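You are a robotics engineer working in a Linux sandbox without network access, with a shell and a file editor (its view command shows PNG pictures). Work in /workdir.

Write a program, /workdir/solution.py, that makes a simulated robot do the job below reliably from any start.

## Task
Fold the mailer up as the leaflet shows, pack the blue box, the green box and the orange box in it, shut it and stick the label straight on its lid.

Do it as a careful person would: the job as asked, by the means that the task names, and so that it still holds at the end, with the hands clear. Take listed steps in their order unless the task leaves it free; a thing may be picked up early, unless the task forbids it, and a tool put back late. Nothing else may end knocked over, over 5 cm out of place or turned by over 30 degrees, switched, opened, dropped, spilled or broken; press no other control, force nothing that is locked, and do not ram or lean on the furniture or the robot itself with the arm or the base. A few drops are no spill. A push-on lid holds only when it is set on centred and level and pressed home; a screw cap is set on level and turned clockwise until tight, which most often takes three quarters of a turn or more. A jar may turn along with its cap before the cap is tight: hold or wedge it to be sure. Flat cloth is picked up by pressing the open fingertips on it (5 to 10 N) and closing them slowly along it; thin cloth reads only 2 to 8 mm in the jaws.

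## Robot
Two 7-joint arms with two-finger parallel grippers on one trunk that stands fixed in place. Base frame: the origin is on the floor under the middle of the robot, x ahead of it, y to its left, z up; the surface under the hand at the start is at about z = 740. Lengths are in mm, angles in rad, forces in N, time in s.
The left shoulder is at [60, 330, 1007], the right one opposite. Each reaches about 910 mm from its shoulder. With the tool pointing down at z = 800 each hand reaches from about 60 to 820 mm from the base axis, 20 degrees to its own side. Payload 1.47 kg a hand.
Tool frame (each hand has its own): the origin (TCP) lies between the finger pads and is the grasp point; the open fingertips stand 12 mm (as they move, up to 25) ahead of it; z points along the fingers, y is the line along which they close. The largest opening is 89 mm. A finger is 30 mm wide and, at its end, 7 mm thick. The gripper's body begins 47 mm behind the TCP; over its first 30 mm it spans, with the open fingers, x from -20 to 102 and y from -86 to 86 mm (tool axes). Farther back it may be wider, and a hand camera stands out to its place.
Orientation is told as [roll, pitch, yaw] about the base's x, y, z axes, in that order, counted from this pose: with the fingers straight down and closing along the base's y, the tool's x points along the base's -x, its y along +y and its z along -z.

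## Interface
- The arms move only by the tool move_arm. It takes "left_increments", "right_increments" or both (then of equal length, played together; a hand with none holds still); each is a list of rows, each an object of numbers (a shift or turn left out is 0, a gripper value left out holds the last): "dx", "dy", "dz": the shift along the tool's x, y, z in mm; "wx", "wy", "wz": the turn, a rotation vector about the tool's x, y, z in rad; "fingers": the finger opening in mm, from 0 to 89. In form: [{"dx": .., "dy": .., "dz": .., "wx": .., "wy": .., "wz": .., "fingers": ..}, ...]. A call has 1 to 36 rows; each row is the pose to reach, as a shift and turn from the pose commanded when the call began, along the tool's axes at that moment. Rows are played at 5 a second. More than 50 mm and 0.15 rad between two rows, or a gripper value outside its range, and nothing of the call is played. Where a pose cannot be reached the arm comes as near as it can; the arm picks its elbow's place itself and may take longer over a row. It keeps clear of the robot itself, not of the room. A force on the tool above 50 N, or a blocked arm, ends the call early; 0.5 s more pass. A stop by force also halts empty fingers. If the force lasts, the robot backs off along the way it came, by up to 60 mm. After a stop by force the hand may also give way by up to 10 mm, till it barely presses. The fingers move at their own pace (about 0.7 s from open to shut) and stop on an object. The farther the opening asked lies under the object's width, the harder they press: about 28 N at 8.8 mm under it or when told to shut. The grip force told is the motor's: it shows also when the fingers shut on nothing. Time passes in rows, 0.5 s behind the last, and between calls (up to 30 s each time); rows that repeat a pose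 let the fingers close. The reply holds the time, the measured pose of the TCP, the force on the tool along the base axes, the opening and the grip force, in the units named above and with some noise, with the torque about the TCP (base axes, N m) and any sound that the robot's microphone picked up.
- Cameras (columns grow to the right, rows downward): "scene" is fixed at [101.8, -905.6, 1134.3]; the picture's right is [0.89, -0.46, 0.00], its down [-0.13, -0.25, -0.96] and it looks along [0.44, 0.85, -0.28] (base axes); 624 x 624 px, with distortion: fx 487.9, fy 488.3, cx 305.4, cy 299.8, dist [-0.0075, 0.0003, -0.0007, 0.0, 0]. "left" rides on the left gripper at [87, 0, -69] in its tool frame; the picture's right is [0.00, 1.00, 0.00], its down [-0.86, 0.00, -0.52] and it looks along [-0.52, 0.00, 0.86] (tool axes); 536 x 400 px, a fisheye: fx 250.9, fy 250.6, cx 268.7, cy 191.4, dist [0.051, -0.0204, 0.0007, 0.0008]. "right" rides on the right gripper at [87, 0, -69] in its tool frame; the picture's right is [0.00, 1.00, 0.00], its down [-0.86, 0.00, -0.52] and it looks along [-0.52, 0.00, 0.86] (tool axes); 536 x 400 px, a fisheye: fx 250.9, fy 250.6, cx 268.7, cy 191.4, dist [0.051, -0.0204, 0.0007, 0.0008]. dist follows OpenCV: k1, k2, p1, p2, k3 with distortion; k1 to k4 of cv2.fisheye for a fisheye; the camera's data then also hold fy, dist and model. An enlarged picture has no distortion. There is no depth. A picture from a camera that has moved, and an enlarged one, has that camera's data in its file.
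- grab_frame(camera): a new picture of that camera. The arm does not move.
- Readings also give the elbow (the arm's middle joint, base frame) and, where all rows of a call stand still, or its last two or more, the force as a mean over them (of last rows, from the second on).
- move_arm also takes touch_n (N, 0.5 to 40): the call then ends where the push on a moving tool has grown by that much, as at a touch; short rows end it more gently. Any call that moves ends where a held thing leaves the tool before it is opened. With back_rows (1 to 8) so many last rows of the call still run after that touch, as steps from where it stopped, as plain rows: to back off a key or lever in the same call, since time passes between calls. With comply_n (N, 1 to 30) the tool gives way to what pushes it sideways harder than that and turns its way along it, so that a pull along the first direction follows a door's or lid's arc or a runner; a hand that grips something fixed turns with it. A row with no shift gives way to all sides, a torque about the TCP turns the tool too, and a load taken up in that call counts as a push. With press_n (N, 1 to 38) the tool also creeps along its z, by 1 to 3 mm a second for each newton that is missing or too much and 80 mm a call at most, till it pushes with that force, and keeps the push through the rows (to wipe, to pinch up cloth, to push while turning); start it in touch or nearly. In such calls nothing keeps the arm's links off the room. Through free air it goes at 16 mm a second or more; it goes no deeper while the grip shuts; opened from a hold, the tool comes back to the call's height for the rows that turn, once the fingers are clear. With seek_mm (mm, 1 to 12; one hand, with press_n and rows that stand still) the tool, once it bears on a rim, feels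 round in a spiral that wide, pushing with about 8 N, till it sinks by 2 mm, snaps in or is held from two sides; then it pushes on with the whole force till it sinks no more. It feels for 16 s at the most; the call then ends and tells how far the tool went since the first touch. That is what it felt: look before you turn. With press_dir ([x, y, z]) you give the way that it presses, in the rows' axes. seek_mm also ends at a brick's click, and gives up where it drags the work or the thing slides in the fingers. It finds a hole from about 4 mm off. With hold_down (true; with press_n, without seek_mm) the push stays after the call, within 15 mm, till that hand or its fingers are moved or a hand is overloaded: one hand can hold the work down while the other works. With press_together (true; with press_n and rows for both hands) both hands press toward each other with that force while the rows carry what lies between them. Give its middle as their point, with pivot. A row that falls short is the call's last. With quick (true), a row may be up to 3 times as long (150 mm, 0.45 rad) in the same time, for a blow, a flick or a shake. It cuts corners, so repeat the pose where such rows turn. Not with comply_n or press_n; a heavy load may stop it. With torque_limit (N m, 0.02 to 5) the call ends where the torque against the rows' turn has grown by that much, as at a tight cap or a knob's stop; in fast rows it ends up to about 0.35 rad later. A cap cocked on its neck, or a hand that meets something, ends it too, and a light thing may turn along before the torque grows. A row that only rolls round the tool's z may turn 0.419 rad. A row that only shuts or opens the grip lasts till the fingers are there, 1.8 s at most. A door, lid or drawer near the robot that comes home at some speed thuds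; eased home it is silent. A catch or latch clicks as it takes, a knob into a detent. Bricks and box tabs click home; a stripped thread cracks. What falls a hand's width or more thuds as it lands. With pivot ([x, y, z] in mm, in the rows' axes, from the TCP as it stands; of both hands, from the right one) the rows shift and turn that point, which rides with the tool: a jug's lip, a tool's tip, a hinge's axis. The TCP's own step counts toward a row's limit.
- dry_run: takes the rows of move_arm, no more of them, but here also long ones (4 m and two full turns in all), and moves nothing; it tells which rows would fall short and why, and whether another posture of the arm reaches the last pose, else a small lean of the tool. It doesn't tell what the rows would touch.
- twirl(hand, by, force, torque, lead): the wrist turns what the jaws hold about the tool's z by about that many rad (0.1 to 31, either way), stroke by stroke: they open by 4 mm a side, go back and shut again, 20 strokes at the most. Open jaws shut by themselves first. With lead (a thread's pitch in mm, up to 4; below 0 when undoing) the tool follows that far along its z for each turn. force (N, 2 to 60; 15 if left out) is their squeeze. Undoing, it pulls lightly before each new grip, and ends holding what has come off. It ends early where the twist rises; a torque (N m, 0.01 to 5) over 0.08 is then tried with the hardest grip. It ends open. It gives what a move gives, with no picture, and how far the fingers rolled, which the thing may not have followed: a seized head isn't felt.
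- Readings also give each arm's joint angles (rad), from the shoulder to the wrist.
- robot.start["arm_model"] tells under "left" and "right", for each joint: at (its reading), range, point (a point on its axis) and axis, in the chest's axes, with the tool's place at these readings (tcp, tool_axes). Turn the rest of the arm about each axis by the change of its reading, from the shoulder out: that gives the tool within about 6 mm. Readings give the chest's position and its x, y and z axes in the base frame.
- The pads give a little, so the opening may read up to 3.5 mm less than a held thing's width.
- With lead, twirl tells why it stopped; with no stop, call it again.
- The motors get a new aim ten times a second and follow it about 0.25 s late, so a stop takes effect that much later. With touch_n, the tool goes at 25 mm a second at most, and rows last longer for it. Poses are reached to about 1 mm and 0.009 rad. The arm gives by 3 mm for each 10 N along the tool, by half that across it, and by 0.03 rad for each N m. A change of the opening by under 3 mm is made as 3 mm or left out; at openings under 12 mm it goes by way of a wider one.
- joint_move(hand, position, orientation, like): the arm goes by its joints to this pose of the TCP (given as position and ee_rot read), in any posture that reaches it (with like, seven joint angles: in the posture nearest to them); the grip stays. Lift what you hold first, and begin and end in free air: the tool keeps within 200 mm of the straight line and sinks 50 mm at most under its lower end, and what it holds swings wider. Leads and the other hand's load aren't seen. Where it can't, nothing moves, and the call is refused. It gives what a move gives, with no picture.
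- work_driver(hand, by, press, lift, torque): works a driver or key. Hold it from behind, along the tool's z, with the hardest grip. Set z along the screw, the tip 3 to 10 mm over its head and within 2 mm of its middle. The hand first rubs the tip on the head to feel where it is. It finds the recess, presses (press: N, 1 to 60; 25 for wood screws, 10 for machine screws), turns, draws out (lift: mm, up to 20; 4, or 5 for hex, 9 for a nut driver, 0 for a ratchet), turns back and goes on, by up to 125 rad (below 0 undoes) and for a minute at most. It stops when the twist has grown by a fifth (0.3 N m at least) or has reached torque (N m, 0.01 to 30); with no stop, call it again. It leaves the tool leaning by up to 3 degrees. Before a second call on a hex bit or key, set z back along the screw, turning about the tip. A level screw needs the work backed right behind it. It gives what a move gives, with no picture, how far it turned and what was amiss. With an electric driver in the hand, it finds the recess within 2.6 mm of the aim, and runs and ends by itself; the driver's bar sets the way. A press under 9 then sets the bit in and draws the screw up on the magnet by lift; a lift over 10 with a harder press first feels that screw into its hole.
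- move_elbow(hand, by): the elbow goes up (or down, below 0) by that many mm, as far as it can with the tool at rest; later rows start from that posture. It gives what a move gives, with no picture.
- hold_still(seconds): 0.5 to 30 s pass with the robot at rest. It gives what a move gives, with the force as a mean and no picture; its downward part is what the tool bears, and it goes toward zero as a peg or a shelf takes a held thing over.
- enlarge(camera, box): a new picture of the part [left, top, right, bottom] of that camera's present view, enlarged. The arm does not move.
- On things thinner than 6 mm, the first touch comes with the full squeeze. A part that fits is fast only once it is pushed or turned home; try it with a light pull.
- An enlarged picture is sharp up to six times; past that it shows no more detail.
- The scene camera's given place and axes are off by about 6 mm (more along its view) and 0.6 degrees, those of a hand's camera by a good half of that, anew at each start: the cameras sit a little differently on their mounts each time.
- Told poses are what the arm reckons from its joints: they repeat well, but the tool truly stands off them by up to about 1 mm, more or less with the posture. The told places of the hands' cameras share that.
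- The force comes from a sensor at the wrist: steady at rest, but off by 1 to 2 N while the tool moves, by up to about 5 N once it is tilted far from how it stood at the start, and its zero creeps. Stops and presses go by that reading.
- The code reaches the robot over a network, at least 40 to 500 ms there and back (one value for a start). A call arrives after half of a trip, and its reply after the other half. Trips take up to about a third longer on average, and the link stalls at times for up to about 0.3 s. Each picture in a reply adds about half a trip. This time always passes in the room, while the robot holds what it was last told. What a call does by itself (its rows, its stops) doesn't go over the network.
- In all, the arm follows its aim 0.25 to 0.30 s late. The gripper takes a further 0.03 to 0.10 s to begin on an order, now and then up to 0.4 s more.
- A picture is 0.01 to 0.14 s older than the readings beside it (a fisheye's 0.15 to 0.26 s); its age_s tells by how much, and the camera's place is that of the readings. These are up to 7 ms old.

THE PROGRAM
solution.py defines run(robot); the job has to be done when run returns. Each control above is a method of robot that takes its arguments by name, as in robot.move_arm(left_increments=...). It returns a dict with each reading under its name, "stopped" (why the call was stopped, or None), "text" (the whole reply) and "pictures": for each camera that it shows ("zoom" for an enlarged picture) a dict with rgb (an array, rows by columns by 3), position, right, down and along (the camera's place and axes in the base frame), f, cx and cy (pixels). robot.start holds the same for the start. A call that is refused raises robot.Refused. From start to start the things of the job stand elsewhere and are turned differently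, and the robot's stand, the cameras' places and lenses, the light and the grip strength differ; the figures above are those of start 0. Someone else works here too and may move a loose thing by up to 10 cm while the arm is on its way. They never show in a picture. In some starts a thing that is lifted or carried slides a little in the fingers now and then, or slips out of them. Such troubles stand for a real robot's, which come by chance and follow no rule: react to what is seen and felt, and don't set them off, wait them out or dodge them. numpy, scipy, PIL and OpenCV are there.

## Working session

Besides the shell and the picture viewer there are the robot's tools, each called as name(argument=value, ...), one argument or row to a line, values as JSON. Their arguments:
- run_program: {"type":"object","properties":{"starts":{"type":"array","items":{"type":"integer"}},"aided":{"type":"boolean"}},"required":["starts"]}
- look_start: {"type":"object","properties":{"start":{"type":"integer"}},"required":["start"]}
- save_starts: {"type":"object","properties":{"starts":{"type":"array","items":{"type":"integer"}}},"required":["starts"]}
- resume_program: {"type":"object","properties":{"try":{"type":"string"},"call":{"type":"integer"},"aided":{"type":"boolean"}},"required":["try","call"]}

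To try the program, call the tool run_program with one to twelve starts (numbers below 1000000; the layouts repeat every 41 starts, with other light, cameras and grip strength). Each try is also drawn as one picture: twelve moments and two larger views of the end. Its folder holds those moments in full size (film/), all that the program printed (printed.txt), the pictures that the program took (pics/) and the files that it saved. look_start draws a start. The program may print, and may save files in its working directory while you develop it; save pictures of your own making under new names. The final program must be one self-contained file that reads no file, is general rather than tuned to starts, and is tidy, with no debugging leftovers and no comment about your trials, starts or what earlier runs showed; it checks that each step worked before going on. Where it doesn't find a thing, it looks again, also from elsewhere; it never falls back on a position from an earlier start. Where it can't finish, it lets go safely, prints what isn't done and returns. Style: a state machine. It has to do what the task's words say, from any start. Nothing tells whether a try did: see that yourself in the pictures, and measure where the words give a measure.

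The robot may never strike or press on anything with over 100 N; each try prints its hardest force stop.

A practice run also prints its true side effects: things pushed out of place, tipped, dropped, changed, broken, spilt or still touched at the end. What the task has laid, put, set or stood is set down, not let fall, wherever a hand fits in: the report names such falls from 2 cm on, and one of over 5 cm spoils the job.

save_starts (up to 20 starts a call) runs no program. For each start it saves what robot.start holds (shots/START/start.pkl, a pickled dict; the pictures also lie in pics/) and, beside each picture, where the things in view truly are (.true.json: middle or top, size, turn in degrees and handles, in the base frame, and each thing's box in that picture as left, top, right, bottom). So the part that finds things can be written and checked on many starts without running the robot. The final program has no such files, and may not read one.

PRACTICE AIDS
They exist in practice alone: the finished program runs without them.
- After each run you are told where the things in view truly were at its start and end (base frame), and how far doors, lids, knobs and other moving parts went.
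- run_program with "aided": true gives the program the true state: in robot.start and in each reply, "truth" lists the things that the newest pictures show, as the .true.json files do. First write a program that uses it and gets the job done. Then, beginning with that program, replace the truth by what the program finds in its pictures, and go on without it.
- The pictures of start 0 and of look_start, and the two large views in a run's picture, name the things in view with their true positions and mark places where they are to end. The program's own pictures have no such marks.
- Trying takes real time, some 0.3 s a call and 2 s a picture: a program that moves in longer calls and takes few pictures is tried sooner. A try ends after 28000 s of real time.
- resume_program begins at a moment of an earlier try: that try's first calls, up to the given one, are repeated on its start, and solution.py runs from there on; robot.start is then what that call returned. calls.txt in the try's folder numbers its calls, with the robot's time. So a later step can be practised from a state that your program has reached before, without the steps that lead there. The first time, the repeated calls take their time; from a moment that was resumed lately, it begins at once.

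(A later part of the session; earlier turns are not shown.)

run_program(
  starts=[1070,1071,1072,1073,1074,1075,1076,1077,1078,1079,1080,1081],
  aided=true,
)

```text
start 1070: the program ran to its end; ended at 1384 s after 682 calls; force stops 0; side effects: none; picture: runs/079_start1070/film.png
truly, at the start (base frame, mm): mailer middle [456.0, 66.0, 741.0], turned -86.0 degrees; blue box middle [428.0, 402.0, 748.0], turned -52.0 degrees; mailer inside top [460.0, 66.0, 743.0], turned -86.0 degrees; green box middle [547.0, 429.0, 748.0], turned 31.0 degrees; orange box middle [612.0, 285.0, 748.0], turned -41.0 degrees; label middle [445.0, -289.0, 800.0], turned -123.0 degrees; mailer right back ear middle [549.0, -41.0, 741.0], turned to 0.0 degrees (shut 90.0, open 0.0); mailer right wall top middle [467.0, -102.0, 741.0], turned to -0.0 degrees (shut 90.0, open 0.0); mailer right inner wall middle [469.0, -140.0, 741.0], turned to -0.0 degrees (shut 90.0, open 0.0); mailer right outer wall middle [464.0, -63.0, 741.0], turned to -0.0 degrees (shut 90.0, open 0.0); mailer right lid wing middle [634.0, -31.0, 741.0], turned to 0.0 degrees (shut 90.0, open 0.0); mailer left inner wall middle [442.0, 271.0, 741.0], turned to -0.0 degrees (shut 90.0, open 0.0); mailer back wall middle [542.0, 72.0, 741.0], turned to -0.0 degrees (shut 90.0, open 0.0); mailer left wall top middle [444.0, 233.0, 741.0], turned to -0.0 degrees (shut 90.0, open 0.0); mailer right front ear middle [378.0, -53.0, 741.0], turned to -0.0 degrees (shut 90.0, open 0.0); mailer lid middle [628.0, 77.0, 741.0], turned to -0.0 degrees (shut 90.0, open 0.0)
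truly, at the end (base frame, mm): mailer middle [458.0, 31.0, 741.0], turned -90.0 degrees; label middle [458.0, 12.0, 812.0], turned -90.0 degrees; label feeder middle [486.0, -315.0, 775.0], turned -123.0 degrees; mailer left wall top middle [458.0, 121.0, 813.0], turned to 89.0 degrees (shut 90.0, open 0.0)
truly, parts that move: mailer right back ear turns from 90 (shut) to 0 (open) degrees: 0 at the start, 0 to 167.2 on the way, 89.5 at the end; mailer right wall top turns from 90 (shut) to 0 (open) degrees: -0 at the start, -0.1 to 92.6 on the way, 91.4 at the end; mailer right inner wall turns from 90 (shut) to 0 (open) degrees: -0 at the start, -0 to 110.3 on the way, 88 at the end; mailer right outer wall turns from 90 (shut) to 0 (open) degrees: -0 at the start, -0 to 90.4 on the way, 89.6 at the end; mailer right lid wing turns from 90 (shut) to 0 (open) degrees: 0 at the start, 0 to 165.4 on the way, 92.2 at the end; mailer left inner wall turns from 90 (shut) to 0 (open) degrees: -0 at the start, -0 to 110 on the way, 90.4 at the end; mailer back wall turns from 90 (shut) to 0 (open) degrees: -0 at the start, -0.1 to 91.1 on the way, 91.1 at the end; mailer left wall top turns from 90 (shut) to 0 (open) degrees: -0 at the start, -0 to 92 on the way, 89 at the end

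start 1071: the program ran to its end; ended at 1571 s after 708 calls; force stops 0; side effects: none; picture: runs/079_start1071/film.png
truly, at the start (base frame, mm): mailer middle [449.0, -124.0, 742.0], turned 123.0 degrees; blue box middle [398.0, 158.0, 748.0], turned 171.0 degrees; mailer inside top [445.0, -126.0, 743.0], turned 123.0 degrees; green box middle [636.0, 221.0, 748.0], turned -16.0 degrees; orange box middle [622.0, 297.0, 748.0], turned -177.0 degrees; label middle [476.0, -427.0, 800.0], turned -60.0 degrees; mailer back wall middle [376.0, -171.0, 742.0], turned to -0.0 degrees (shut 90.0, open 0.0); mailer left back ear middle [438.0, -265.0, 742.0], turned to 0.0 degrees (shut 90.0, open 0.0); mailer left outer wall middle [519.0, -232.0, 742.0], turned to 0.1 degrees (shut 90.0, open 0.0); mailer front wall middle [521.0, -76.0, 742.0], turned to 0.0 degrees (shut 90.0, open 0.0); mailer lid middle [304.0, -218.0, 742.0], turned to 0.0 degrees (shut 90.0, open 0.0); mailer right back ear middle [316.0, -76.0, 742.0], turned to 0.1 degrees (shut 90.0, open 0.0); mailer left wall top middle [540.0, -264.0, 742.0], turned to -0.0 degrees (shut 90.0, open 0.0); mailer left front ear middle [582.0, -172.0, 742.0], turned to 0.0 degrees (shut 90.0, open 0.0); mailer right outer wall middle [378.0, -16.0, 742.0], turned to 0.0 degrees (shut 90.0, open 0.0); mailer left lid wing middle [364.0, -308.0, 742.0], turned to -0.0 degrees (shut 90.0, open 0.0)
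truly, at the end (base frame, mm): mailer middle [460.0, 31.0, 741.0], turned -91.0 degrees; label middle [458.0, 11.0, 812.0], turned -91.0 degrees; label feeder middle [519.0, -403.0, 775.0], turned -60.0 degrees; mailer left wall top middle [461.0, 121.0, 813.0], turned to 88.1 degrees (shut 90.0, open 0.0)
truly, parts that move: mailer back wall turns from 90 (shut) to 0 (open) degrees: -0 at the start, -0.1 to 91.1 on the way, 91.1 at the end; mailer left back ear turns from 90 (shut) to 0 (open) degrees: 0 at the start, 0 to 166.3 on the way, 89.5 at the end; mailer left outer wall turns from 90 (shut) to 0 (open) degrees: 0.1 at the start, 0 to 90.3 on the way, 89.6 at the end; mailer front wall turns from 90 (shut) to 0 (open) degrees: 0 at the start, 0 to 138.1 on the way, 89.3 at the end; mailer lid turns from 90 (shut) to 0 (open) degrees: 0 at the start, -4.1 to 91.5 on the way, 91.5 at the end; mailer right back ear turns from 90 (shut) to 0 (open) degrees: 0.1 at the start, 0.1 to 166.3 on the way, 89.5 at the end; mailer left wall top turns from 90 (shut) to 0 (open) degrees: -0 at the start, -0.1 to 91.5 on the way, 88.1 at the end; mailer left front ear turns from 90 (shut) to 0 (open) degrees: 0 at the start, -6.2 to 159 on the way, 89.5 at the end
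Trying to make room: the green box has slipped from the fingers.

start 1072: the program ran to its end; ended at 1474 s after 681 calls; force stops 0; side effects: none; picture: runs/079_start1072/film.png
truly, at the start (base frame, mm): mailer middle [423.0, -71.0, 741.0], turned -83.0 degrees; blue box middle [543.0, 157.0, 748.0], turned 137.0 degrees; mailer inside top [427.0, -71.0, 743.0], turned -83.0 degrees; green box middle [502.0, 334.0, 748.0], turned 44.0 degrees; orange box middle [321.0, 227.0, 748.0], turned 80.0 degrees; label middle [359.0, -365.0, 800.0], turned -116.0 degrees; mailer right wall top middle [443.0, -238.0, 741.0], turned to -0.0 degrees (shut 90.0, open 0.0); mailer right outer wall middle [439.0, -200.0, 741.0], turned to -0.0 degrees (shut 90.0, open 0.0); mailer right back ear middle [522.0, -173.0, 741.0], turned to 0.0 degrees (shut 90.0, open 0.0); mailer right inner wall middle [448.0, -276.0, 741.0], turned to -0.0 degrees (shut 90.0, open 0.0); mailer right lid wing middle [607.0, -158.0, 741.0], turned to 0.0 degrees (shut 90.0, open 0.0); mailer right front ear middle [352.0, -194.0, 741.0], turned to -0.0 degrees (shut 90.0, open 0.0); label feeder middle [403.0, -386.0, 775.0], turned -116.0 degrees; mailer back wall middle [510.0, -61.0, 741.0], turned to -0.0 degrees (shut 90.0, open 0.0); mailer lid middle [594.0, -51.0, 741.0], turned to -0.0 degrees (shut 90.0, open 0.0); mailer front wall middle [337.0, -82.0, 741.0], turned to 0.0 degrees (shut 90.0, open 0.0)
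truly, at the end (base frame, mm): mailer middle [459.0, 27.0, 741.0], turned -90.0 degrees; label middle [459.0, 6.0, 812.0], turned -90.0 degrees; label feeder middle [403.0, -386.0, 775.0], turned -116.0 degrees; mailer left wall top middle [458.0, 117.0, 813.0], turned to 88.7 degrees (shut 90.0, open 0.0)
truly, parts that move: mailer right wall top turns from 90 (shut) to 0 (open) degrees: -0 at the start, -0 to 93 on the way, 91.8 at the end; mailer right outer wall turns from 90 (shut) to 0 (open) degrees: -0 at the start, -0 to 90.4 on the way, 89.6 at the end; mailer right back ear turns from 90 (shut) to 0 (open) degrees: 0 at the start, 0 to 165.3 on the way, 89.5 at the end; mailer right inner wall turns from 90 (shut) to 0 (open) degrees: -0 at the start, -0 to 110.4 on the way, 87.6 at the end; mailer right lid wing turns from 90 (shut) to 0 (open) degrees: 0 at the start, 0 to 167.5 on the way, 93.5 at the end; mailer right front ear turns from 90 (shut) to 0 (open) degrees: -0 at the start, -9.2 to 159.6 on the way, 89.5 at the end; mailer back wall turns from 90 (shut) to 0 (open) degrees: -0 at the start, -0.1 to 91.1 on the way, 91.1 at the end; mailer lid turns from 90 (shut) to 0 (open) degrees: -0 at the start, -3.7 to 91.5 on the way, 91.5 at the end

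start 1073: the program ran to its end; ended at 1439 s after 675 calls; force stops 0; side effects: none; picture: runs/079_start1073/film.png
truly, at the start (base frame, mm): mailer middle [430.0, 51.0, 741.0], turned 165.0 degrees; blue box middle [561.0, 340.0, 748.0], turned 50.0 degrees; mailer inside top [429.0, 47.0, 743.0], turned 165.0 degrees; green box middle [400.0, 296.0, 748.0], turned -100.0 degrees; orange box middle [299.0, 282.0, 748.0], turned -79.0 degrees; label middle [525.0, -219.0, 800.0], turned -110.0 degrees; mailer back wall middle [407.0, -33.0, 741.0], turned to -0.0 degrees (shut 90.0, open 0.0); mailer left back ear middle [517.0, -60.0, 741.0], turned to 0.0 degrees (shut 90.0, open 0.0); mailer front wall middle [452.0, 135.0, 741.0], turned to 0.0 degrees (shut 90.0, open 0.0); mailer right front ear middle [342.0, 163.0, 741.0], turned to -0.0 degrees (shut 90.0, open 0.0); mailer left lid wing middle [491.0, -142.0, 741.0], turned to 0.0 degrees (shut 90.0, open 0.0); mailer lid middle [386.0, -116.0, 741.0], turned to -0.0 degrees (shut 90.0, open 0.0); mailer left outer wall middle [554.0, 18.0, 741.0], turned to -0.0 degrees (shut 90.0, open 0.0); mailer left wall top middle [592.0, 9.0, 741.0], turned to -0.0 degrees (shut 90.0, open 0.0); mailer left front ear middle [560.0, 105.0, 741.0], turned to -0.0 degrees (shut 90.0, open 0.0); mailer right back ear middle [299.0, -3.0, 741.0], turned to 0.0 degrees (shut 90.0, open 0.0)
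truly, at the end (base frame, mm): mailer middle [458.0, 32.0, 741.0], turned -90.0 degrees; label middle [459.0, 13.0, 812.0], turned -91.0 degrees; mailer left wall top middle [459.0, 122.0, 813.0], turned to 87.9 degrees (shut 90.0, open 0.0); label feeder middle [570.0, -235.0, 775.0], turned -110.0 degrees
truly, parts that move: mailer back wall turns from 90 (shut) to 0 (open) degrees: -0 at the start, -0.1 to 91.1 on the way, 91.1 at the end; mailer left back ear turns from 90 (shut) to 0 (open) degrees: 0 at the start, 0 to 167.9 on the way, 89.5 at the end; mailer front wall turns from 90 (shut) to 0 (open) degrees: 0 at the start, 0 to 138.6 on the way, 89.3 at the end; mailer right front ear turns from 90 (shut) to 0 (open) degrees: -0 at the start, -7.3 to 161.5 on the way, 89.5 at the end; mailer left lid wing turns from 90 (shut) to 0 (open) degrees: 0 at the start, 0 to 168.6 on the way, 94.1 at the end; mailer lid turns from 90 (shut) to 0 (open) degrees: -0 at the start, -4.2 to 91.5 on the way, 91.5 at the end; mailer left outer wall turns from 90 (shut) to 0 (open) degrees: -0 at the start, -0 to 90.3 on the way, 89.6 at the end; mailer left wall top turns from 90 (shut) to 0 (open) degrees: -0 at the start, -0.1 to 91 on the way, 87.9 at the end

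start 1074: the program ran to its end; ended at 1453 s after 692 calls; force stops 0; side effects: none; picture: runs/079_start1074/film.png
truly, at the start (base frame, mm): mailer middle [334.0, -147.0, 741.0], turned -108.0 degrees; blue box middle [331.0, 158.0, 748.0], turned 38.0 degrees; mailer inside top [337.0, -148.0, 743.0], turned -108.0 degrees; green box middle [454.0, 163.0, 748.0], turned 168.0 degrees; orange box middle [554.0, 38.0, 748.0], turned 145.0 degrees; label middle [493.0, -439.0, 800.0], turned -75.0 degrees; mailer right lid wing middle [464.0, -302.0, 741.0], turned to 0.0 degrees (shut 90.0, open 0.0); mailer right back ear middle [380.0, -280.0, 741.0], turned to 0.0 degrees (shut 90.0, open 0.0); label feeder middle [540.0, -427.0, 775.0], turned -75.0 degrees; mailer left inner wall middle [397.0, 49.0, 741.0], turned to -0.0 degrees (shut 90.0, open 0.0); mailer right wall top middle [282.0, -306.0, 741.0], turned to -0.0 degrees (shut 90.0, open 0.0); mailer right outer wall middle [294.0, -269.0, 741.0], turned to -0.0 degrees (shut 90.0, open 0.0); mailer left wall top middle [385.0, 13.0, 741.0], turned to -0.0 degrees (shut 90.0, open 0.0); mailer right inner wall middle [270.0, -343.0, 741.0], turned to -0.0 degrees (shut 90.0, open 0.0); mailer lid middle [498.0, -200.0, 741.0], turned to -0.0 degrees (shut 90.0, open 0.0); mailer left outer wall middle [373.0, -24.0, 741.0], turned to -0.0 degrees (shut 90.0, open 0.0)
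truly, at the end (base frame, mm): mailer middle [458.0, 26.0, 741.0], turned -90.0 degrees; label middle [460.0, 5.0, 812.0], turned -91.0 degrees; label feeder middle [540.0, -427.0, 775.0], turned -75.0 degrees; mailer left wall top middle [459.0, 116.0, 813.0], turned to 87.2 degrees (shut 90.0, open 0.0)
truly, parts that move: mailer right lid wing turns from 90 (shut) to 0 (open) degrees: 0 at the start, 0 to 168.2 on the way, 93.8 at the end; mailer right back ear turns from 90 (shut) to 0 (open) degrees: 0 at the start, 0 to 168.5 on the way, 89.5 at the end; mailer left inner wall turns from 90 (shut) to 0 (open) degrees: -0 at the start, -0 to 109.7 on the way, 92.2 at the end; mailer right wall top turns from 90 (shut) to 0 (open) degrees: -0 at the start, -0 to 91.1 on the way, 89.6 at the end; mailer right outer wall turns from 90 (shut) to 0 (open) degrees: -0 at the start, -0 to 90.4 on the way, 89.6 at the end; mailer left wall top turns from 90 (shut) to 0 (open) degrees: -0 at the start, -0 to 91 on the way, 87.2 at the end; mailer right inner wall turns from 90 (shut) to 0 (open) degrees: -0 at the start, -0 to 110.8 on the way, 89.8 at the end; mailer lid turns from 90 (shut) to 0 (open) degrees: -0 at the start, -4.6 to 91.5 on the way, 91.5 at the end

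start 1075: the program ran to its end; ended at 1482 s after 689 calls; force stops 0; side effects: none; picture: runs/079_start1075/film.png
truly, at the start (base frame, mm): mailer middle [439.0, -26.0, 741.0], turned -113.0 degrees; blue box middle [356.0, 183.0, 748.0], turned -140.0 degrees; mailer inside top [443.0, -27.0, 743.0], turned -113.0 degrees; green box middle [515.0, 335.0, 748.0], turned 142.0 degrees; orange box middle [618.0, 203.0, 748.0], turned 63.0 degrees; label middle [600.0, -429.0, 800.0], turned -125.0 degrees; mailer right wall top middle [374.0, -180.0, 741.0], turned to -0.0 degrees (shut 90.0, open 0.0); mailer right outer wall middle [389.0, -144.0, 741.0], turned to -0.0 degrees (shut 90.0, open 0.0); mailer right back ear middle [474.0, -163.0, 741.0], turned to 0.0 degrees (shut 90.0, open 0.0); mailer right inner wall middle [359.0, -215.0, 741.0], turned to -0.0 degrees (shut 90.0, open 0.0); mailer right lid wing middle [555.0, -192.0, 741.0], turned to 0.0 degrees (shut 90.0, open 0.0); mailer right front ear middle [317.0, -96.0, 741.0], turned to -0.0 degrees (shut 90.0, open 0.0); mailer back wall middle [520.0, -60.0, 741.0], turned to -0.0 degrees (shut 90.0, open 0.0); mailer left front ear middle [405.0, 112.0, 741.0], turned to -0.0 degrees (shut 90.0, open 0.0); mailer lid middle [598.0, -93.0, 741.0], turned to -0.0 degrees (shut 90.0, open 0.0); mailer left inner wall middle [520.0, 164.0, 741.0], turned to -0.0 degrees (shut 90.0, open 0.0)
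truly, at the end (base frame, mm): mailer middle [459.0, 31.0, 741.0], turned -91.0 degrees; label middle [457.0, 12.0, 812.0], turned -91.0 degrees; label feeder middle [640.0, -457.0, 775.0], turned -125.0 degrees; mailer left wall top middle [460.0, 121.0, 813.0], turned to 88.7 degrees (shut 90.0, open 0.0)
truly, parts that move: mailer right wall top turns from 90 (shut) to 0 (open) degrees: -0 at the start, -0 to 92.2 on the way, 91 at the end; mailer right outer wall turns from 90 (shut) to 0 (open) degrees: -0 at the start, -0 to 90.4 on the way, 89.6 at the end; mailer right back ear turns from 90 (shut) to 0 (open) degrees: 0 at the start, 0 to 164.9 on the way, 89.5 at the end; mailer right inner wall turns from 90 (shut) to 0 (open) degrees: -0 at the start, -0 to 110 on the way, 88.5 at the end; mailer right lid wing turns from 90 (shut) to 0 (open) degrees: 0 at the start, 0 to 167.2 on the way, 93.4 at the end; mailer right front ear turns from 90 (shut) to 0 (open) degrees: -0 at the start, -9.4 to 158.3 on the way, 89.5 at the end; mailer back wall turns from 90 (shut) to 0 (open) degrees: -0 at the start, -0.1 to 91.1 on the way, 91.1 at the end; mailer left front ear turns from 90 (shut) to 0 (open) degrees: -0 at the start, -9.4 to 160.5 on the way, 89.5 at the end

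start 1076: the program ran to its end; ended at 1952 s after 815 calls; force stops 0; side effects: none; picture: runs/079_start1076/film.png
truly, at the start (base frame, mm): mailer middle [642.0, 75.0, 741.0], turned 108.0 degrees; blue box middle [419.0, 326.0, 748.0], turned 165.0 degrees; mailer inside top [639.0, 74.0, 743.0], turned 108.0 degrees; green box middle [641.0, 370.0, 748.0], turned 149.0 degrees; orange box middle [459.0, 226.0, 748.0], turned -106.0 degrees; label middle [436.0, -304.0, 800.0], turned -122.0 degrees; mailer right inner wall middle [579.0, 271.0, 741.0], turned to -0.0 degrees (shut 90.0, open 0.0); mailer left lid wing middle [512.0, -80.0, 741.0], turned to 0.0 degrees (shut 90.0, open 0.0); mailer right wall top middle [591.0, 235.0, 741.0], turned to -0.0 degrees (shut 90.0, open 0.0); mailer left back ear middle [596.0, -58.0, 741.0], turned to 0.0 degrees (shut 90.0, open 0.0); mailer lid middle [478.0, 22.0, 741.0], turned to -0.0 degrees (shut 90.0, open 0.0); mailer tuck flap middle [401.0, -3.0, 741.0], turned to -0.0 degrees (shut 90.0, open 0.0); mailer right outer wall middle [603.0, 198.0, 741.0], turned to -0.0 degrees (shut 90.0, open 0.0); mailer back wall middle [560.0, 49.0, 741.0], turned to -0.0 degrees (shut 90.0, open 0.0); mailer right back ear middle [526.0, 156.0, 741.0], turned to 0.0 degrees (shut 90.0, open 0.0); mailer left outer wall middle [682.0, -47.0, 741.0], turned to -0.0 degrees (shut 90.0, open 0.0)
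truly, at the end (base frame, mm): mailer middle [457.0, 30.0, 741.0], turned -91.0 degrees; label middle [458.0, 10.0, 812.0], turned -91.0 degrees; label feeder middle [478.0, -330.0, 775.0], turned -122.0 degrees; mailer left wall top middle [459.0, 120.0, 813.0], turned to 85.8 degrees (shut 90.0, open 0.0)
truly, parts that move: mailer right inner wall turns from 90 (shut) to 0 (open) degrees: -0 at the start, -0 to 110 on the way, 90.2 at the end; mailer left lid wing turns from 90 (shut) to 0 (open) degrees: 0 at the start, 0 to 167.1 on the way, 94 at the end; mailer right wall top turns from 90 (shut) to 0 (open) degrees: -0 at the start, -0 to 90.5 on the way, 89.3 at the end; mailer left back ear turns from 90 (shut) to 0 (open) degrees: 0 at the start, 0 to 166.8 on the way, 89.5 at the end; mailer lid turns from 90 (shut) to 0 (open) degrees: -0 at the start, -4.8 to 91.5 on the way, 91.5 at the end; mailer tuck flap turns from 90 (shut) to 0 (open) degrees: -0 at the start, -35.3 to 116.8 on the way, 88.1 at the end; mailer right outer wall turns from 90 (shut) to 0 (open) degrees: -0 at the start, -0 to 90.4 on the way, 89.6 at the end; mailer back wall turns from 90 (shut) to 0 (open) degrees: -0 at the start, -0.1 to 91.1 on the way, 91.1 at the end
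Trying to pack the boxes: the blue box has slipped from the fingers.
Trying to pack the boxes: the green box has slipped from the fingers.
Trying to pack the boxes: the orange box has slipped from the fingers.

start 1077: the program ran to its end; ended at 1562 s after 684 calls; force stops 0; side effects: none; picture: runs/079_start1077/film.png
truly, at the start (base frame, mm): mailer middle [508.0, -95.0, 741.0], turned 7.0 degrees; blue box middle [458.0, 331.0, 748.0], turned 53.0 degrees; mailer inside top [507.0, -91.0, 743.0], turned 7.0 degrees; green box middle [637.0, 228.0, 748.0], turned 162.0 degrees; orange box middle [336.0, 358.0, 748.0], turned -50.0 degrees; label middle [434.0, -390.0, 800.0], turned -90.0 degrees; mailer front wall middle [519.0, -181.0, 741.0], turned to 0.0 degrees (shut 90.0, open 0.0); mailer left front ear middle [407.0, -195.0, 741.0], turned to -0.0 degrees (shut 90.0, open 0.0); mailer right front ear middle [631.0, -165.0, 741.0], turned to -0.0 degrees (shut 90.0, open 0.0); mailer left outer wall middle [380.0, -112.0, 741.0], turned to -0.0 degrees (shut 90.0, open 0.0); label feeder middle [482.0, -390.0, 775.0], turned -90.0 degrees; mailer left wall top middle [342.0, -117.0, 741.0], turned to -0.0 degrees (shut 90.0, open 0.0); mailer right outer wall middle [636.0, -78.0, 741.0], turned to -0.0 degrees (shut 90.0, open 0.0); mailer back wall middle [497.0, -9.0, 741.0], turned to -0.0 degrees (shut 90.0, open 0.0); mailer left back ear middle [385.0, -25.0, 741.0], turned to 0.0 degrees (shut 90.0, open 0.0); mailer left inner wall middle [304.0, -122.0, 741.0], turned to -0.0 degrees (shut 90.0, open 0.0)
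truly, at the end (base frame, mm): mailer middle [460.0, 29.0, 741.0], turned -91.0 degrees; label middle [457.0, 9.0, 812.0], turned -91.0 degrees; label feeder middle [482.0, -390.0, 775.0], turned -90.0 degrees; mailer left wall top middle [461.0, 119.0, 813.0], turned to 88.0 degrees (shut 90.0, open 0.0)
truly, parts that move: mailer front wall turns from 90 (shut) to 0 (open) degrees: 0 at the start, 0 to 137.2 on the way, 89.3 at the end; mailer left front ear turns from 90 (shut) to 0 (open) degrees: -0 at the start, -4.8 to 160.7 on the way, 89.5 at the end; mailer right front ear turns from 90 (shut) to 0 (open) degrees: -0 at the start, -4.8 to 157.6 on the way, 89.5 at the end; mailer left outer wall turns from 90 (shut) to 0 (open) degrees: -0 at the start, -0 to 90.2 on the way, 89.6 at the end; mailer left wall top turns from 90 (shut) to 0 (open) degrees: -0 at the start, -0 to 92.6 on the way, 88 at the end; mailer right outer wall turns from 90 (shut) to 0 (open) degrees: -0 at the start, -0 to 90.3 on the way, 89.6 at the end; mailer back wall turns from 90 (shut) to 0 (open) degrees: -0 at the start, -0.1 to 91.1 on the way, 91.1 at the end; mailer left back ear turns from 90 (shut) to 0 (open) degrees: 0 at the start, 0 to 166.1 on the way, 89.5 at the end

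start 1078: the program ran to its end; ended at 1438 s after 683 calls; force stops 0; side effects: none; picture: runs/079_start1078/film.png
truly, at the start (base frame, mm): mailer middle [434.0, 20.0, 741.0], turned -87.0 degrees; blue box middle [360.0, 338.0, 748.0], turned -10.0 degrees; mailer inside top [438.0, 20.0, 743.0], turned -87.0 degrees; green box middle [389.0, 405.0, 748.0], turned 3.0 degrees; orange box middle [527.0, 235.0, 748.0], turned -66.0 degrees; label middle [474.0, -331.0, 800.0], turned -63.0 degrees; mailer right outer wall middle [441.0, -109.0, 741.0], turned to -0.0 degrees (shut 90.0, open 0.0); mailer right wall top middle [443.0, -148.0, 741.0], turned to -0.0 degrees (shut 90.0, open 0.0); mailer right inner wall middle [445.0, -186.0, 741.0], turned to -0.0 degrees (shut 90.0, open 0.0); mailer right back ear middle [525.0, -88.0, 741.0], turned to 0.0 degrees (shut 90.0, open 0.0); mailer right front ear middle [354.0, -98.0, 741.0], turned to -0.0 degrees (shut 90.0, open 0.0); mailer left inner wall middle [422.0, 225.0, 741.0], turned to -0.0 degrees (shut 90.0, open 0.0); mailer left wall top middle [424.0, 187.0, 741.0], turned to -0.0 degrees (shut 90.0, open 0.0); mailer back wall middle [521.0, 24.0, 741.0], turned to -0.0 degrees (shut 90.0, open 0.0); mailer front wall middle [347.0, 15.0, 741.0], turned to 0.0 degrees (shut 90.0, open 0.0); mailer right lid wing middle [611.0, -79.0, 741.0], turned to 0.0 degrees (shut 90.0, open 0.0)
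truly, at the end (base frame, mm): mailer middle [456.0, 29.0, 741.0], turned -90.0 degrees; label middle [456.0, 10.0, 812.0], turned -90.0 degrees; label feeder middle [517.0, -309.0, 775.0], turned -63.0 degrees; mailer left wall top middle [456.0, 119.0, 813.0], turned to 88.0 degrees (shut 90.0, open 0.0)
truly, parts that move: mailer right outer wall turns from 90 (shut) to 0 (open) degrees: -0 at the start, -0 to 90.5 on the way, 89.6 at the end; mailer right wall top turns from 90 (shut) to 0 (open) degrees: -0 at the start, -0 to 90.6 on the way, 89.6 at the end; mailer right inner wall turns from 90 (shut) to 0 (open) degrees: -0 at the start, -0 to 109.8 on the way, 89.8 at the end; mailer right back ear turns from 90 (shut) to 0 (open) degrees: 0 at the start, 0 to 167.2 on the way, 89.5 at the end; mailer right front ear turns from 90 (shut) to 0 (open) degrees: -0 at the start, -6.9 to 160.3 on the way, 89.5 at the end; mailer left inner wall turns from 90 (shut) to 0 (open) degrees: -0 at the start, -0 to 109.9 on the way, 91.5 at the end; mailer left wall top turns from 90 (shut) to 0 (open) degrees: -0 at the start, -0 to 92.2 on the way, 88 at the end; mailer back wall turns from 90 (shut) to 0 (open) degrees: -0 at the start, -0.1 to 91.1 on the way, 91.1 at the end

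start 1079: the program ran to its end; ended at 1602 s after 674 calls; force stops 0; side effects: none; picture: runs/079_start1079/film.png
truly, at the start (base frame, mm): mailer middle [358.0, -124.0, 741.0], turned -96.0 degrees; blue box middle [284.0, 173.0, 748.0], turned -155.0 degrees; mailer inside top [362.0, -124.0, 743.0], turned -96.0 degrees; green box middle [402.0, 187.0, 748.0], turned -128.0 degrees; orange box middle [609.0, 102.0, 748.0], turned -82.0 degrees; label middle [464.0, -349.0, 800.0], turned -117.0 degrees; mailer left inner wall middle [381.0, 81.0, 741.0], turned to -0.0 degrees (shut 90.0, open 0.0); mailer left wall top middle [377.0, 43.0, 741.0], turned to -0.0 degrees (shut 90.0, open 0.0); mailer right back ear middle [430.0, -245.0, 741.0], turned to 0.0 degrees (shut 90.0, open 0.0); mailer right outer wall middle [343.0, -252.0, 741.0], turned to -0.0 degrees (shut 90.0, open 0.0); mailer right wall top middle [339.0, -290.0, 741.0], turned to -0.0 degrees (shut 90.0, open 0.0); mailer left outer wall middle [372.0, 5.0, 741.0], turned to -0.0 degrees (shut 90.0, open 0.0); mailer right inner wall middle [335.0, -328.0, 741.0], turned to -0.0 degrees (shut 90.0, open 0.0); label feeder middle [507.0, -371.0, 775.0], turned -117.0 degrees; mailer left front ear middle [285.0, -2.0, 741.0], turned to -0.0 degrees (shut 90.0, open 0.0); mailer left back ear middle [455.0, -21.0, 741.0], turned to 0.0 degrees (shut 90.0, open 0.0)
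truly, at the end (base frame, mm): mailer middle [458.0, 31.0, 741.0], turned -90.0 degrees; label middle [459.0, 12.0, 812.0], turned -90.0 degrees; label feeder middle [507.0, -371.0, 775.0], turned -117.0 degrees; mailer left wall top middle [458.0, 121.0, 813.0], turned to 88.0 degrees (shut 90.0, open 0.0)
truly, parts that move: mailer left inner wall turns from 90 (shut) to 0 (open) degrees: -0 at the start, -0 to 108.9 on the way, 91.4 at the end; mailer left wall top turns from 90 (shut) to 0 (open) degrees: -0 at the start, -0.1 to 91.8 on the way, 88 at the end; mailer right back ear turns from 90 (shut) to 0 (open) degrees: 0 at the start, 0 to 166.7 on the way, 89.5 at the end; mailer right outer wall turns from 90 (shut) to 0 (open) degrees: -0 at the start, -0 to 90.4 on the way, 89.6 at the end; mailer right wall top turns from 90 (shut) to 0 (open) degrees: -0 at the start, -0 to 93.1 on the way, 92.2 at the end; mailer left outer wall turns from 90 (shut) to 0 (open) degrees: -0 at the start, -0 to 90.3 on the way, 89.6 at the end; mailer right inner wall turns from 90 (shut) to 0 (open) degrees: -0 at the start, -0 to 105.5 on the way, 87.2 at the end; mailer left front ear turns from 90 (shut) to 0 (open) degrees: -0 at the start, -8 to 157 on the way, 89.5 at the end

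start 1080: the program ran to its end; ended at 1445 s after 680 calls; force stops 0; side effects: none; picture: runs/079_start1080/film.png
truly, at the start (base frame, mm): mailer middle [506.0, -58.0, 741.0], turned 160.0 degrees; blue box middle [309.0, 165.0, 748.0], turned 43.0 degrees; mailer inside top [505.0, -62.0, 743.0], turned 160.0 degrees; green box middle [341.0, 265.0, 748.0], turned 173.0 degrees; orange box middle [438.0, 203.0, 748.0], turned -98.0 degrees; label middle [384.0, -440.0, 800.0], turned -90.0 degrees; mailer front wall middle [536.0, 23.0, 741.0], turned to 0.0 degrees (shut 90.0, open 0.0); mailer right front ear middle [430.0, 61.0, 741.0], turned to -0.0 degrees (shut 90.0, open 0.0); mailer left front ear middle [641.0, -17.0, 741.0], turned to -0.0 degrees (shut 90.0, open 0.0); mailer lid middle [446.0, -220.0, 741.0], turned to -0.0 degrees (shut 90.0, open 0.0); mailer right lid wing middle [345.0, -182.0, 741.0], turned to 0.0 degrees (shut 90.0, open 0.0); mailer tuck flap middle [418.0, -297.0, 741.0], turned to -0.0 degrees (shut 90.0, open 0.0); mailer back wall middle [476.0, -140.0, 741.0], turned to -0.0 degrees (shut 90.0, open 0.0); mailer right back ear middle [371.0, -99.0, 741.0], turned to 0.0 degrees (shut 90.0, open 0.0); mailer left lid wing middle [548.0, -257.0, 741.0], turned to 0.0 degrees (shut 90.0, open 0.0); mailer left back ear middle [582.0, -177.0, 741.0], turned to 0.0 degrees (shut 90.0, open 0.0)
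truly, at the end (base frame, mm): mailer middle [458.0, 28.0, 741.0], turned -90.0 degrees; label middle [458.0, 7.0, 812.0], turned -91.0 degrees; label feeder middle [432.0, -440.0, 775.0], turned -90.0 degrees; mailer left wall top middle [459.0, 118.0, 812.0], turned to 90.9 degrees (shut 90.0, open 0.0)
truly, parts that move: mailer front wall turns from 90 (shut) to 0 (open) degrees: 0 at the start, 0 to 139.1 on the way, 89.3 at the end; mailer right front ear turns from 90 (shut) to 0 (open) degrees: -0 at the start, -8.3 to 161.6 on the way, 89.5 at the end; mailer left front ear turns from 90 (shut) to 0 (open) degrees: -0 at the start, -8.3 to 158.3 on the way, 89.5 at the end; mailer lid turns from 90 (shut) to 0 (open) degrees: -0 at the start, -3.9 to 91.5 on the way, 91.5 at the end; mailer right lid wing turns from 90 (shut) to 0 (open) degrees: 0 at the start, 0 to 165.1 on the way, 92.1 at the end; mailer tuck flap turns from 90 (shut) to 0 (open) degrees: -0 at the start, -36.5 to 117.3 on the way, 88.1 at the end; mailer back wall turns from 90 (shut) to 0 (open) degrees: -0 at the start, -0.1 to 91.1 on the way, 91.1 at the end; mailer right back ear turns from 90 (shut) to 0 (open) degrees: 0 at the start, 0 to 165.8 on the way, 89.5 at the end

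start 1081: the program ran to its end; ended at 1565 s after 668 calls; force stops 0; side effects: none; picture: runs/079_start1081/film.png
truly, at the start (base frame, mm): mailer middle [403.0, 83.0, 741.0], turned -106.0 degrees; blue box middle [614.0, 416.0, 748.0], turned 101.0 degrees; mailer inside top [407.0, 82.0, 743.0], turned -106.0 degrees; green box middle [593.0, 235.0, 748.0], turned -126.0 degrees; orange box middle [418.0, 414.0, 748.0], turned 64.0 degrees; label middle [540.0, -253.0, 800.0], turned -108.0 degrees; mailer right back ear middle [453.0, -49.0, 741.0], turned to 0.0 degrees (shut 90.0, open 0.0); mailer back wall middle [487.0, 58.0, 741.0], turned to -0.0 degrees (shut 90.0, open 0.0); mailer right lid wing middle [537.0, -69.0, 741.0], turned to 0.0 degrees (shut 90.0, open 0.0); mailer right outer wall middle [367.0, -41.0, 741.0], turned to -0.0 degrees (shut 90.0, open 0.0); mailer lid middle [568.0, 34.0, 741.0], turned to -0.0 degrees (shut 90.0, open 0.0); mailer right wall top middle [356.0, -78.0, 741.0], turned to -0.0 degrees (shut 90.0, open 0.0); mailer right inner wall middle [345.0, -114.0, 741.0], turned to -0.0 degrees (shut 90.0, open 0.0); mailer right front ear middle [289.0, -1.0, 741.0], turned to -0.0 degrees (shut 90.0, open 0.0); mailer left back ear middle [517.0, 167.0, 741.0], turned to 0.0 degrees (shut 90.0, open 0.0); mailer front wall middle [320.0, 108.0, 741.0], turned to 0.0 degrees (shut 90.0, open 0.0)
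truly, at the end (base frame, mm): mailer middle [459.0, 28.0, 741.0], turned -90.0 degrees; label middle [459.0, 8.0, 812.0], turned -91.0 degrees; label feeder middle [586.0, -267.0, 775.0], turned -108.0 degrees; mailer left wall top middle [459.0, 118.0, 813.0], turned to 87.2 degrees (shut 90.0, open 0.0)
truly, parts that move: mailer right back ear turns from 90 (shut) to 0 (open) degrees: 0 at the start, 0 to 167.6 on the way, 89.5 at the end; mailer back wall turns from 90 (shut) to 0 (open) degrees: -0 at the start, -0.1 to 91.1 on the way, 91.1 at the end; mailer right lid wing turns from 90 (shut) to 0 (open) degrees: 0 at the start, 0 to 167.2 on the way, 93.7 at the end; mailer right outer wall turns from 90 (shut) to 0 (open) degrees: -0 at the start, -0 to 90.4 on the way, 89.6 at the end; mailer lid turns from 90 (shut) to 0 (open) degrees: -0 at the start, -3.8 to 91.5 on the way, 91.5 at the end; mailer right wall top turns from 90 (shut) to 0 (open) degrees: -0 at the start, -0 to 91.7 on the way, 89.9 at the end; mailer right inner wall turns from 90 (shut) to 0 (open) degrees: -0 at the start, -0 to 109.6 on the way, 89.5 at the end; mailer right front ear turns from 90 (shut) to 0 (open) degrees: -0 at the start, -6.6 to 158 on the way, 89.5 at the end
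```

```bash
cd /workdir && ls && wc -l dev/src/*.py && ls dev
```

```text
dev
pics
runs
shots
solution.py
start0
  479 dev/src/a_core.py
  426 dev/src/b_sight.py
  317 dev/src/c_plan.py
  769 dev/src/d_job.py
 1991 total
brief.sh
cam.py
dbg.py
e1.py
e10.py
e11.py
e12.py
e13.py
e14.py
e15.py
e16.py
e17.py
e18.py
e19.py
e2.py
e20.py
e21.py
e3.py
e4.py
e5.py
e6.py
e7.py
e8.py
e9.py
ed.py
extra_forced_drop.py.txt
g2.py
geo.py
geo0.py
keep.py
kin.py
kin2.py
last.sh
lib0.py
lib1.py
looks.py
m.png
m_r0.png
m_r1.png
m_s0.png
m_s1.png
mk.sh
mock.py
mont.py
o.png
ob.pkl
odd.sh
s1.py
s2.py
s3.py
s4.py
s5.py
s6.py
s7.py
slips.py
src
src.py
src_066
src_069
src_072
src_075
t1.py
t10.py
t11.py
t12.py
t13.py
t14.py
t15.py
t16.py
t17.py
t18.py
t19.py
t2.py
t20.py
t21.py
t22.py
t23.py
t3.py
t4.py
t5.py
t6.py
t7.py
t8.py
t9.py
truth.py
u1.py
u2.py
u3.py
u4.py
v1.py
v2.py
v3.py
v4.py
v5.py
v6.py
v7.py
```

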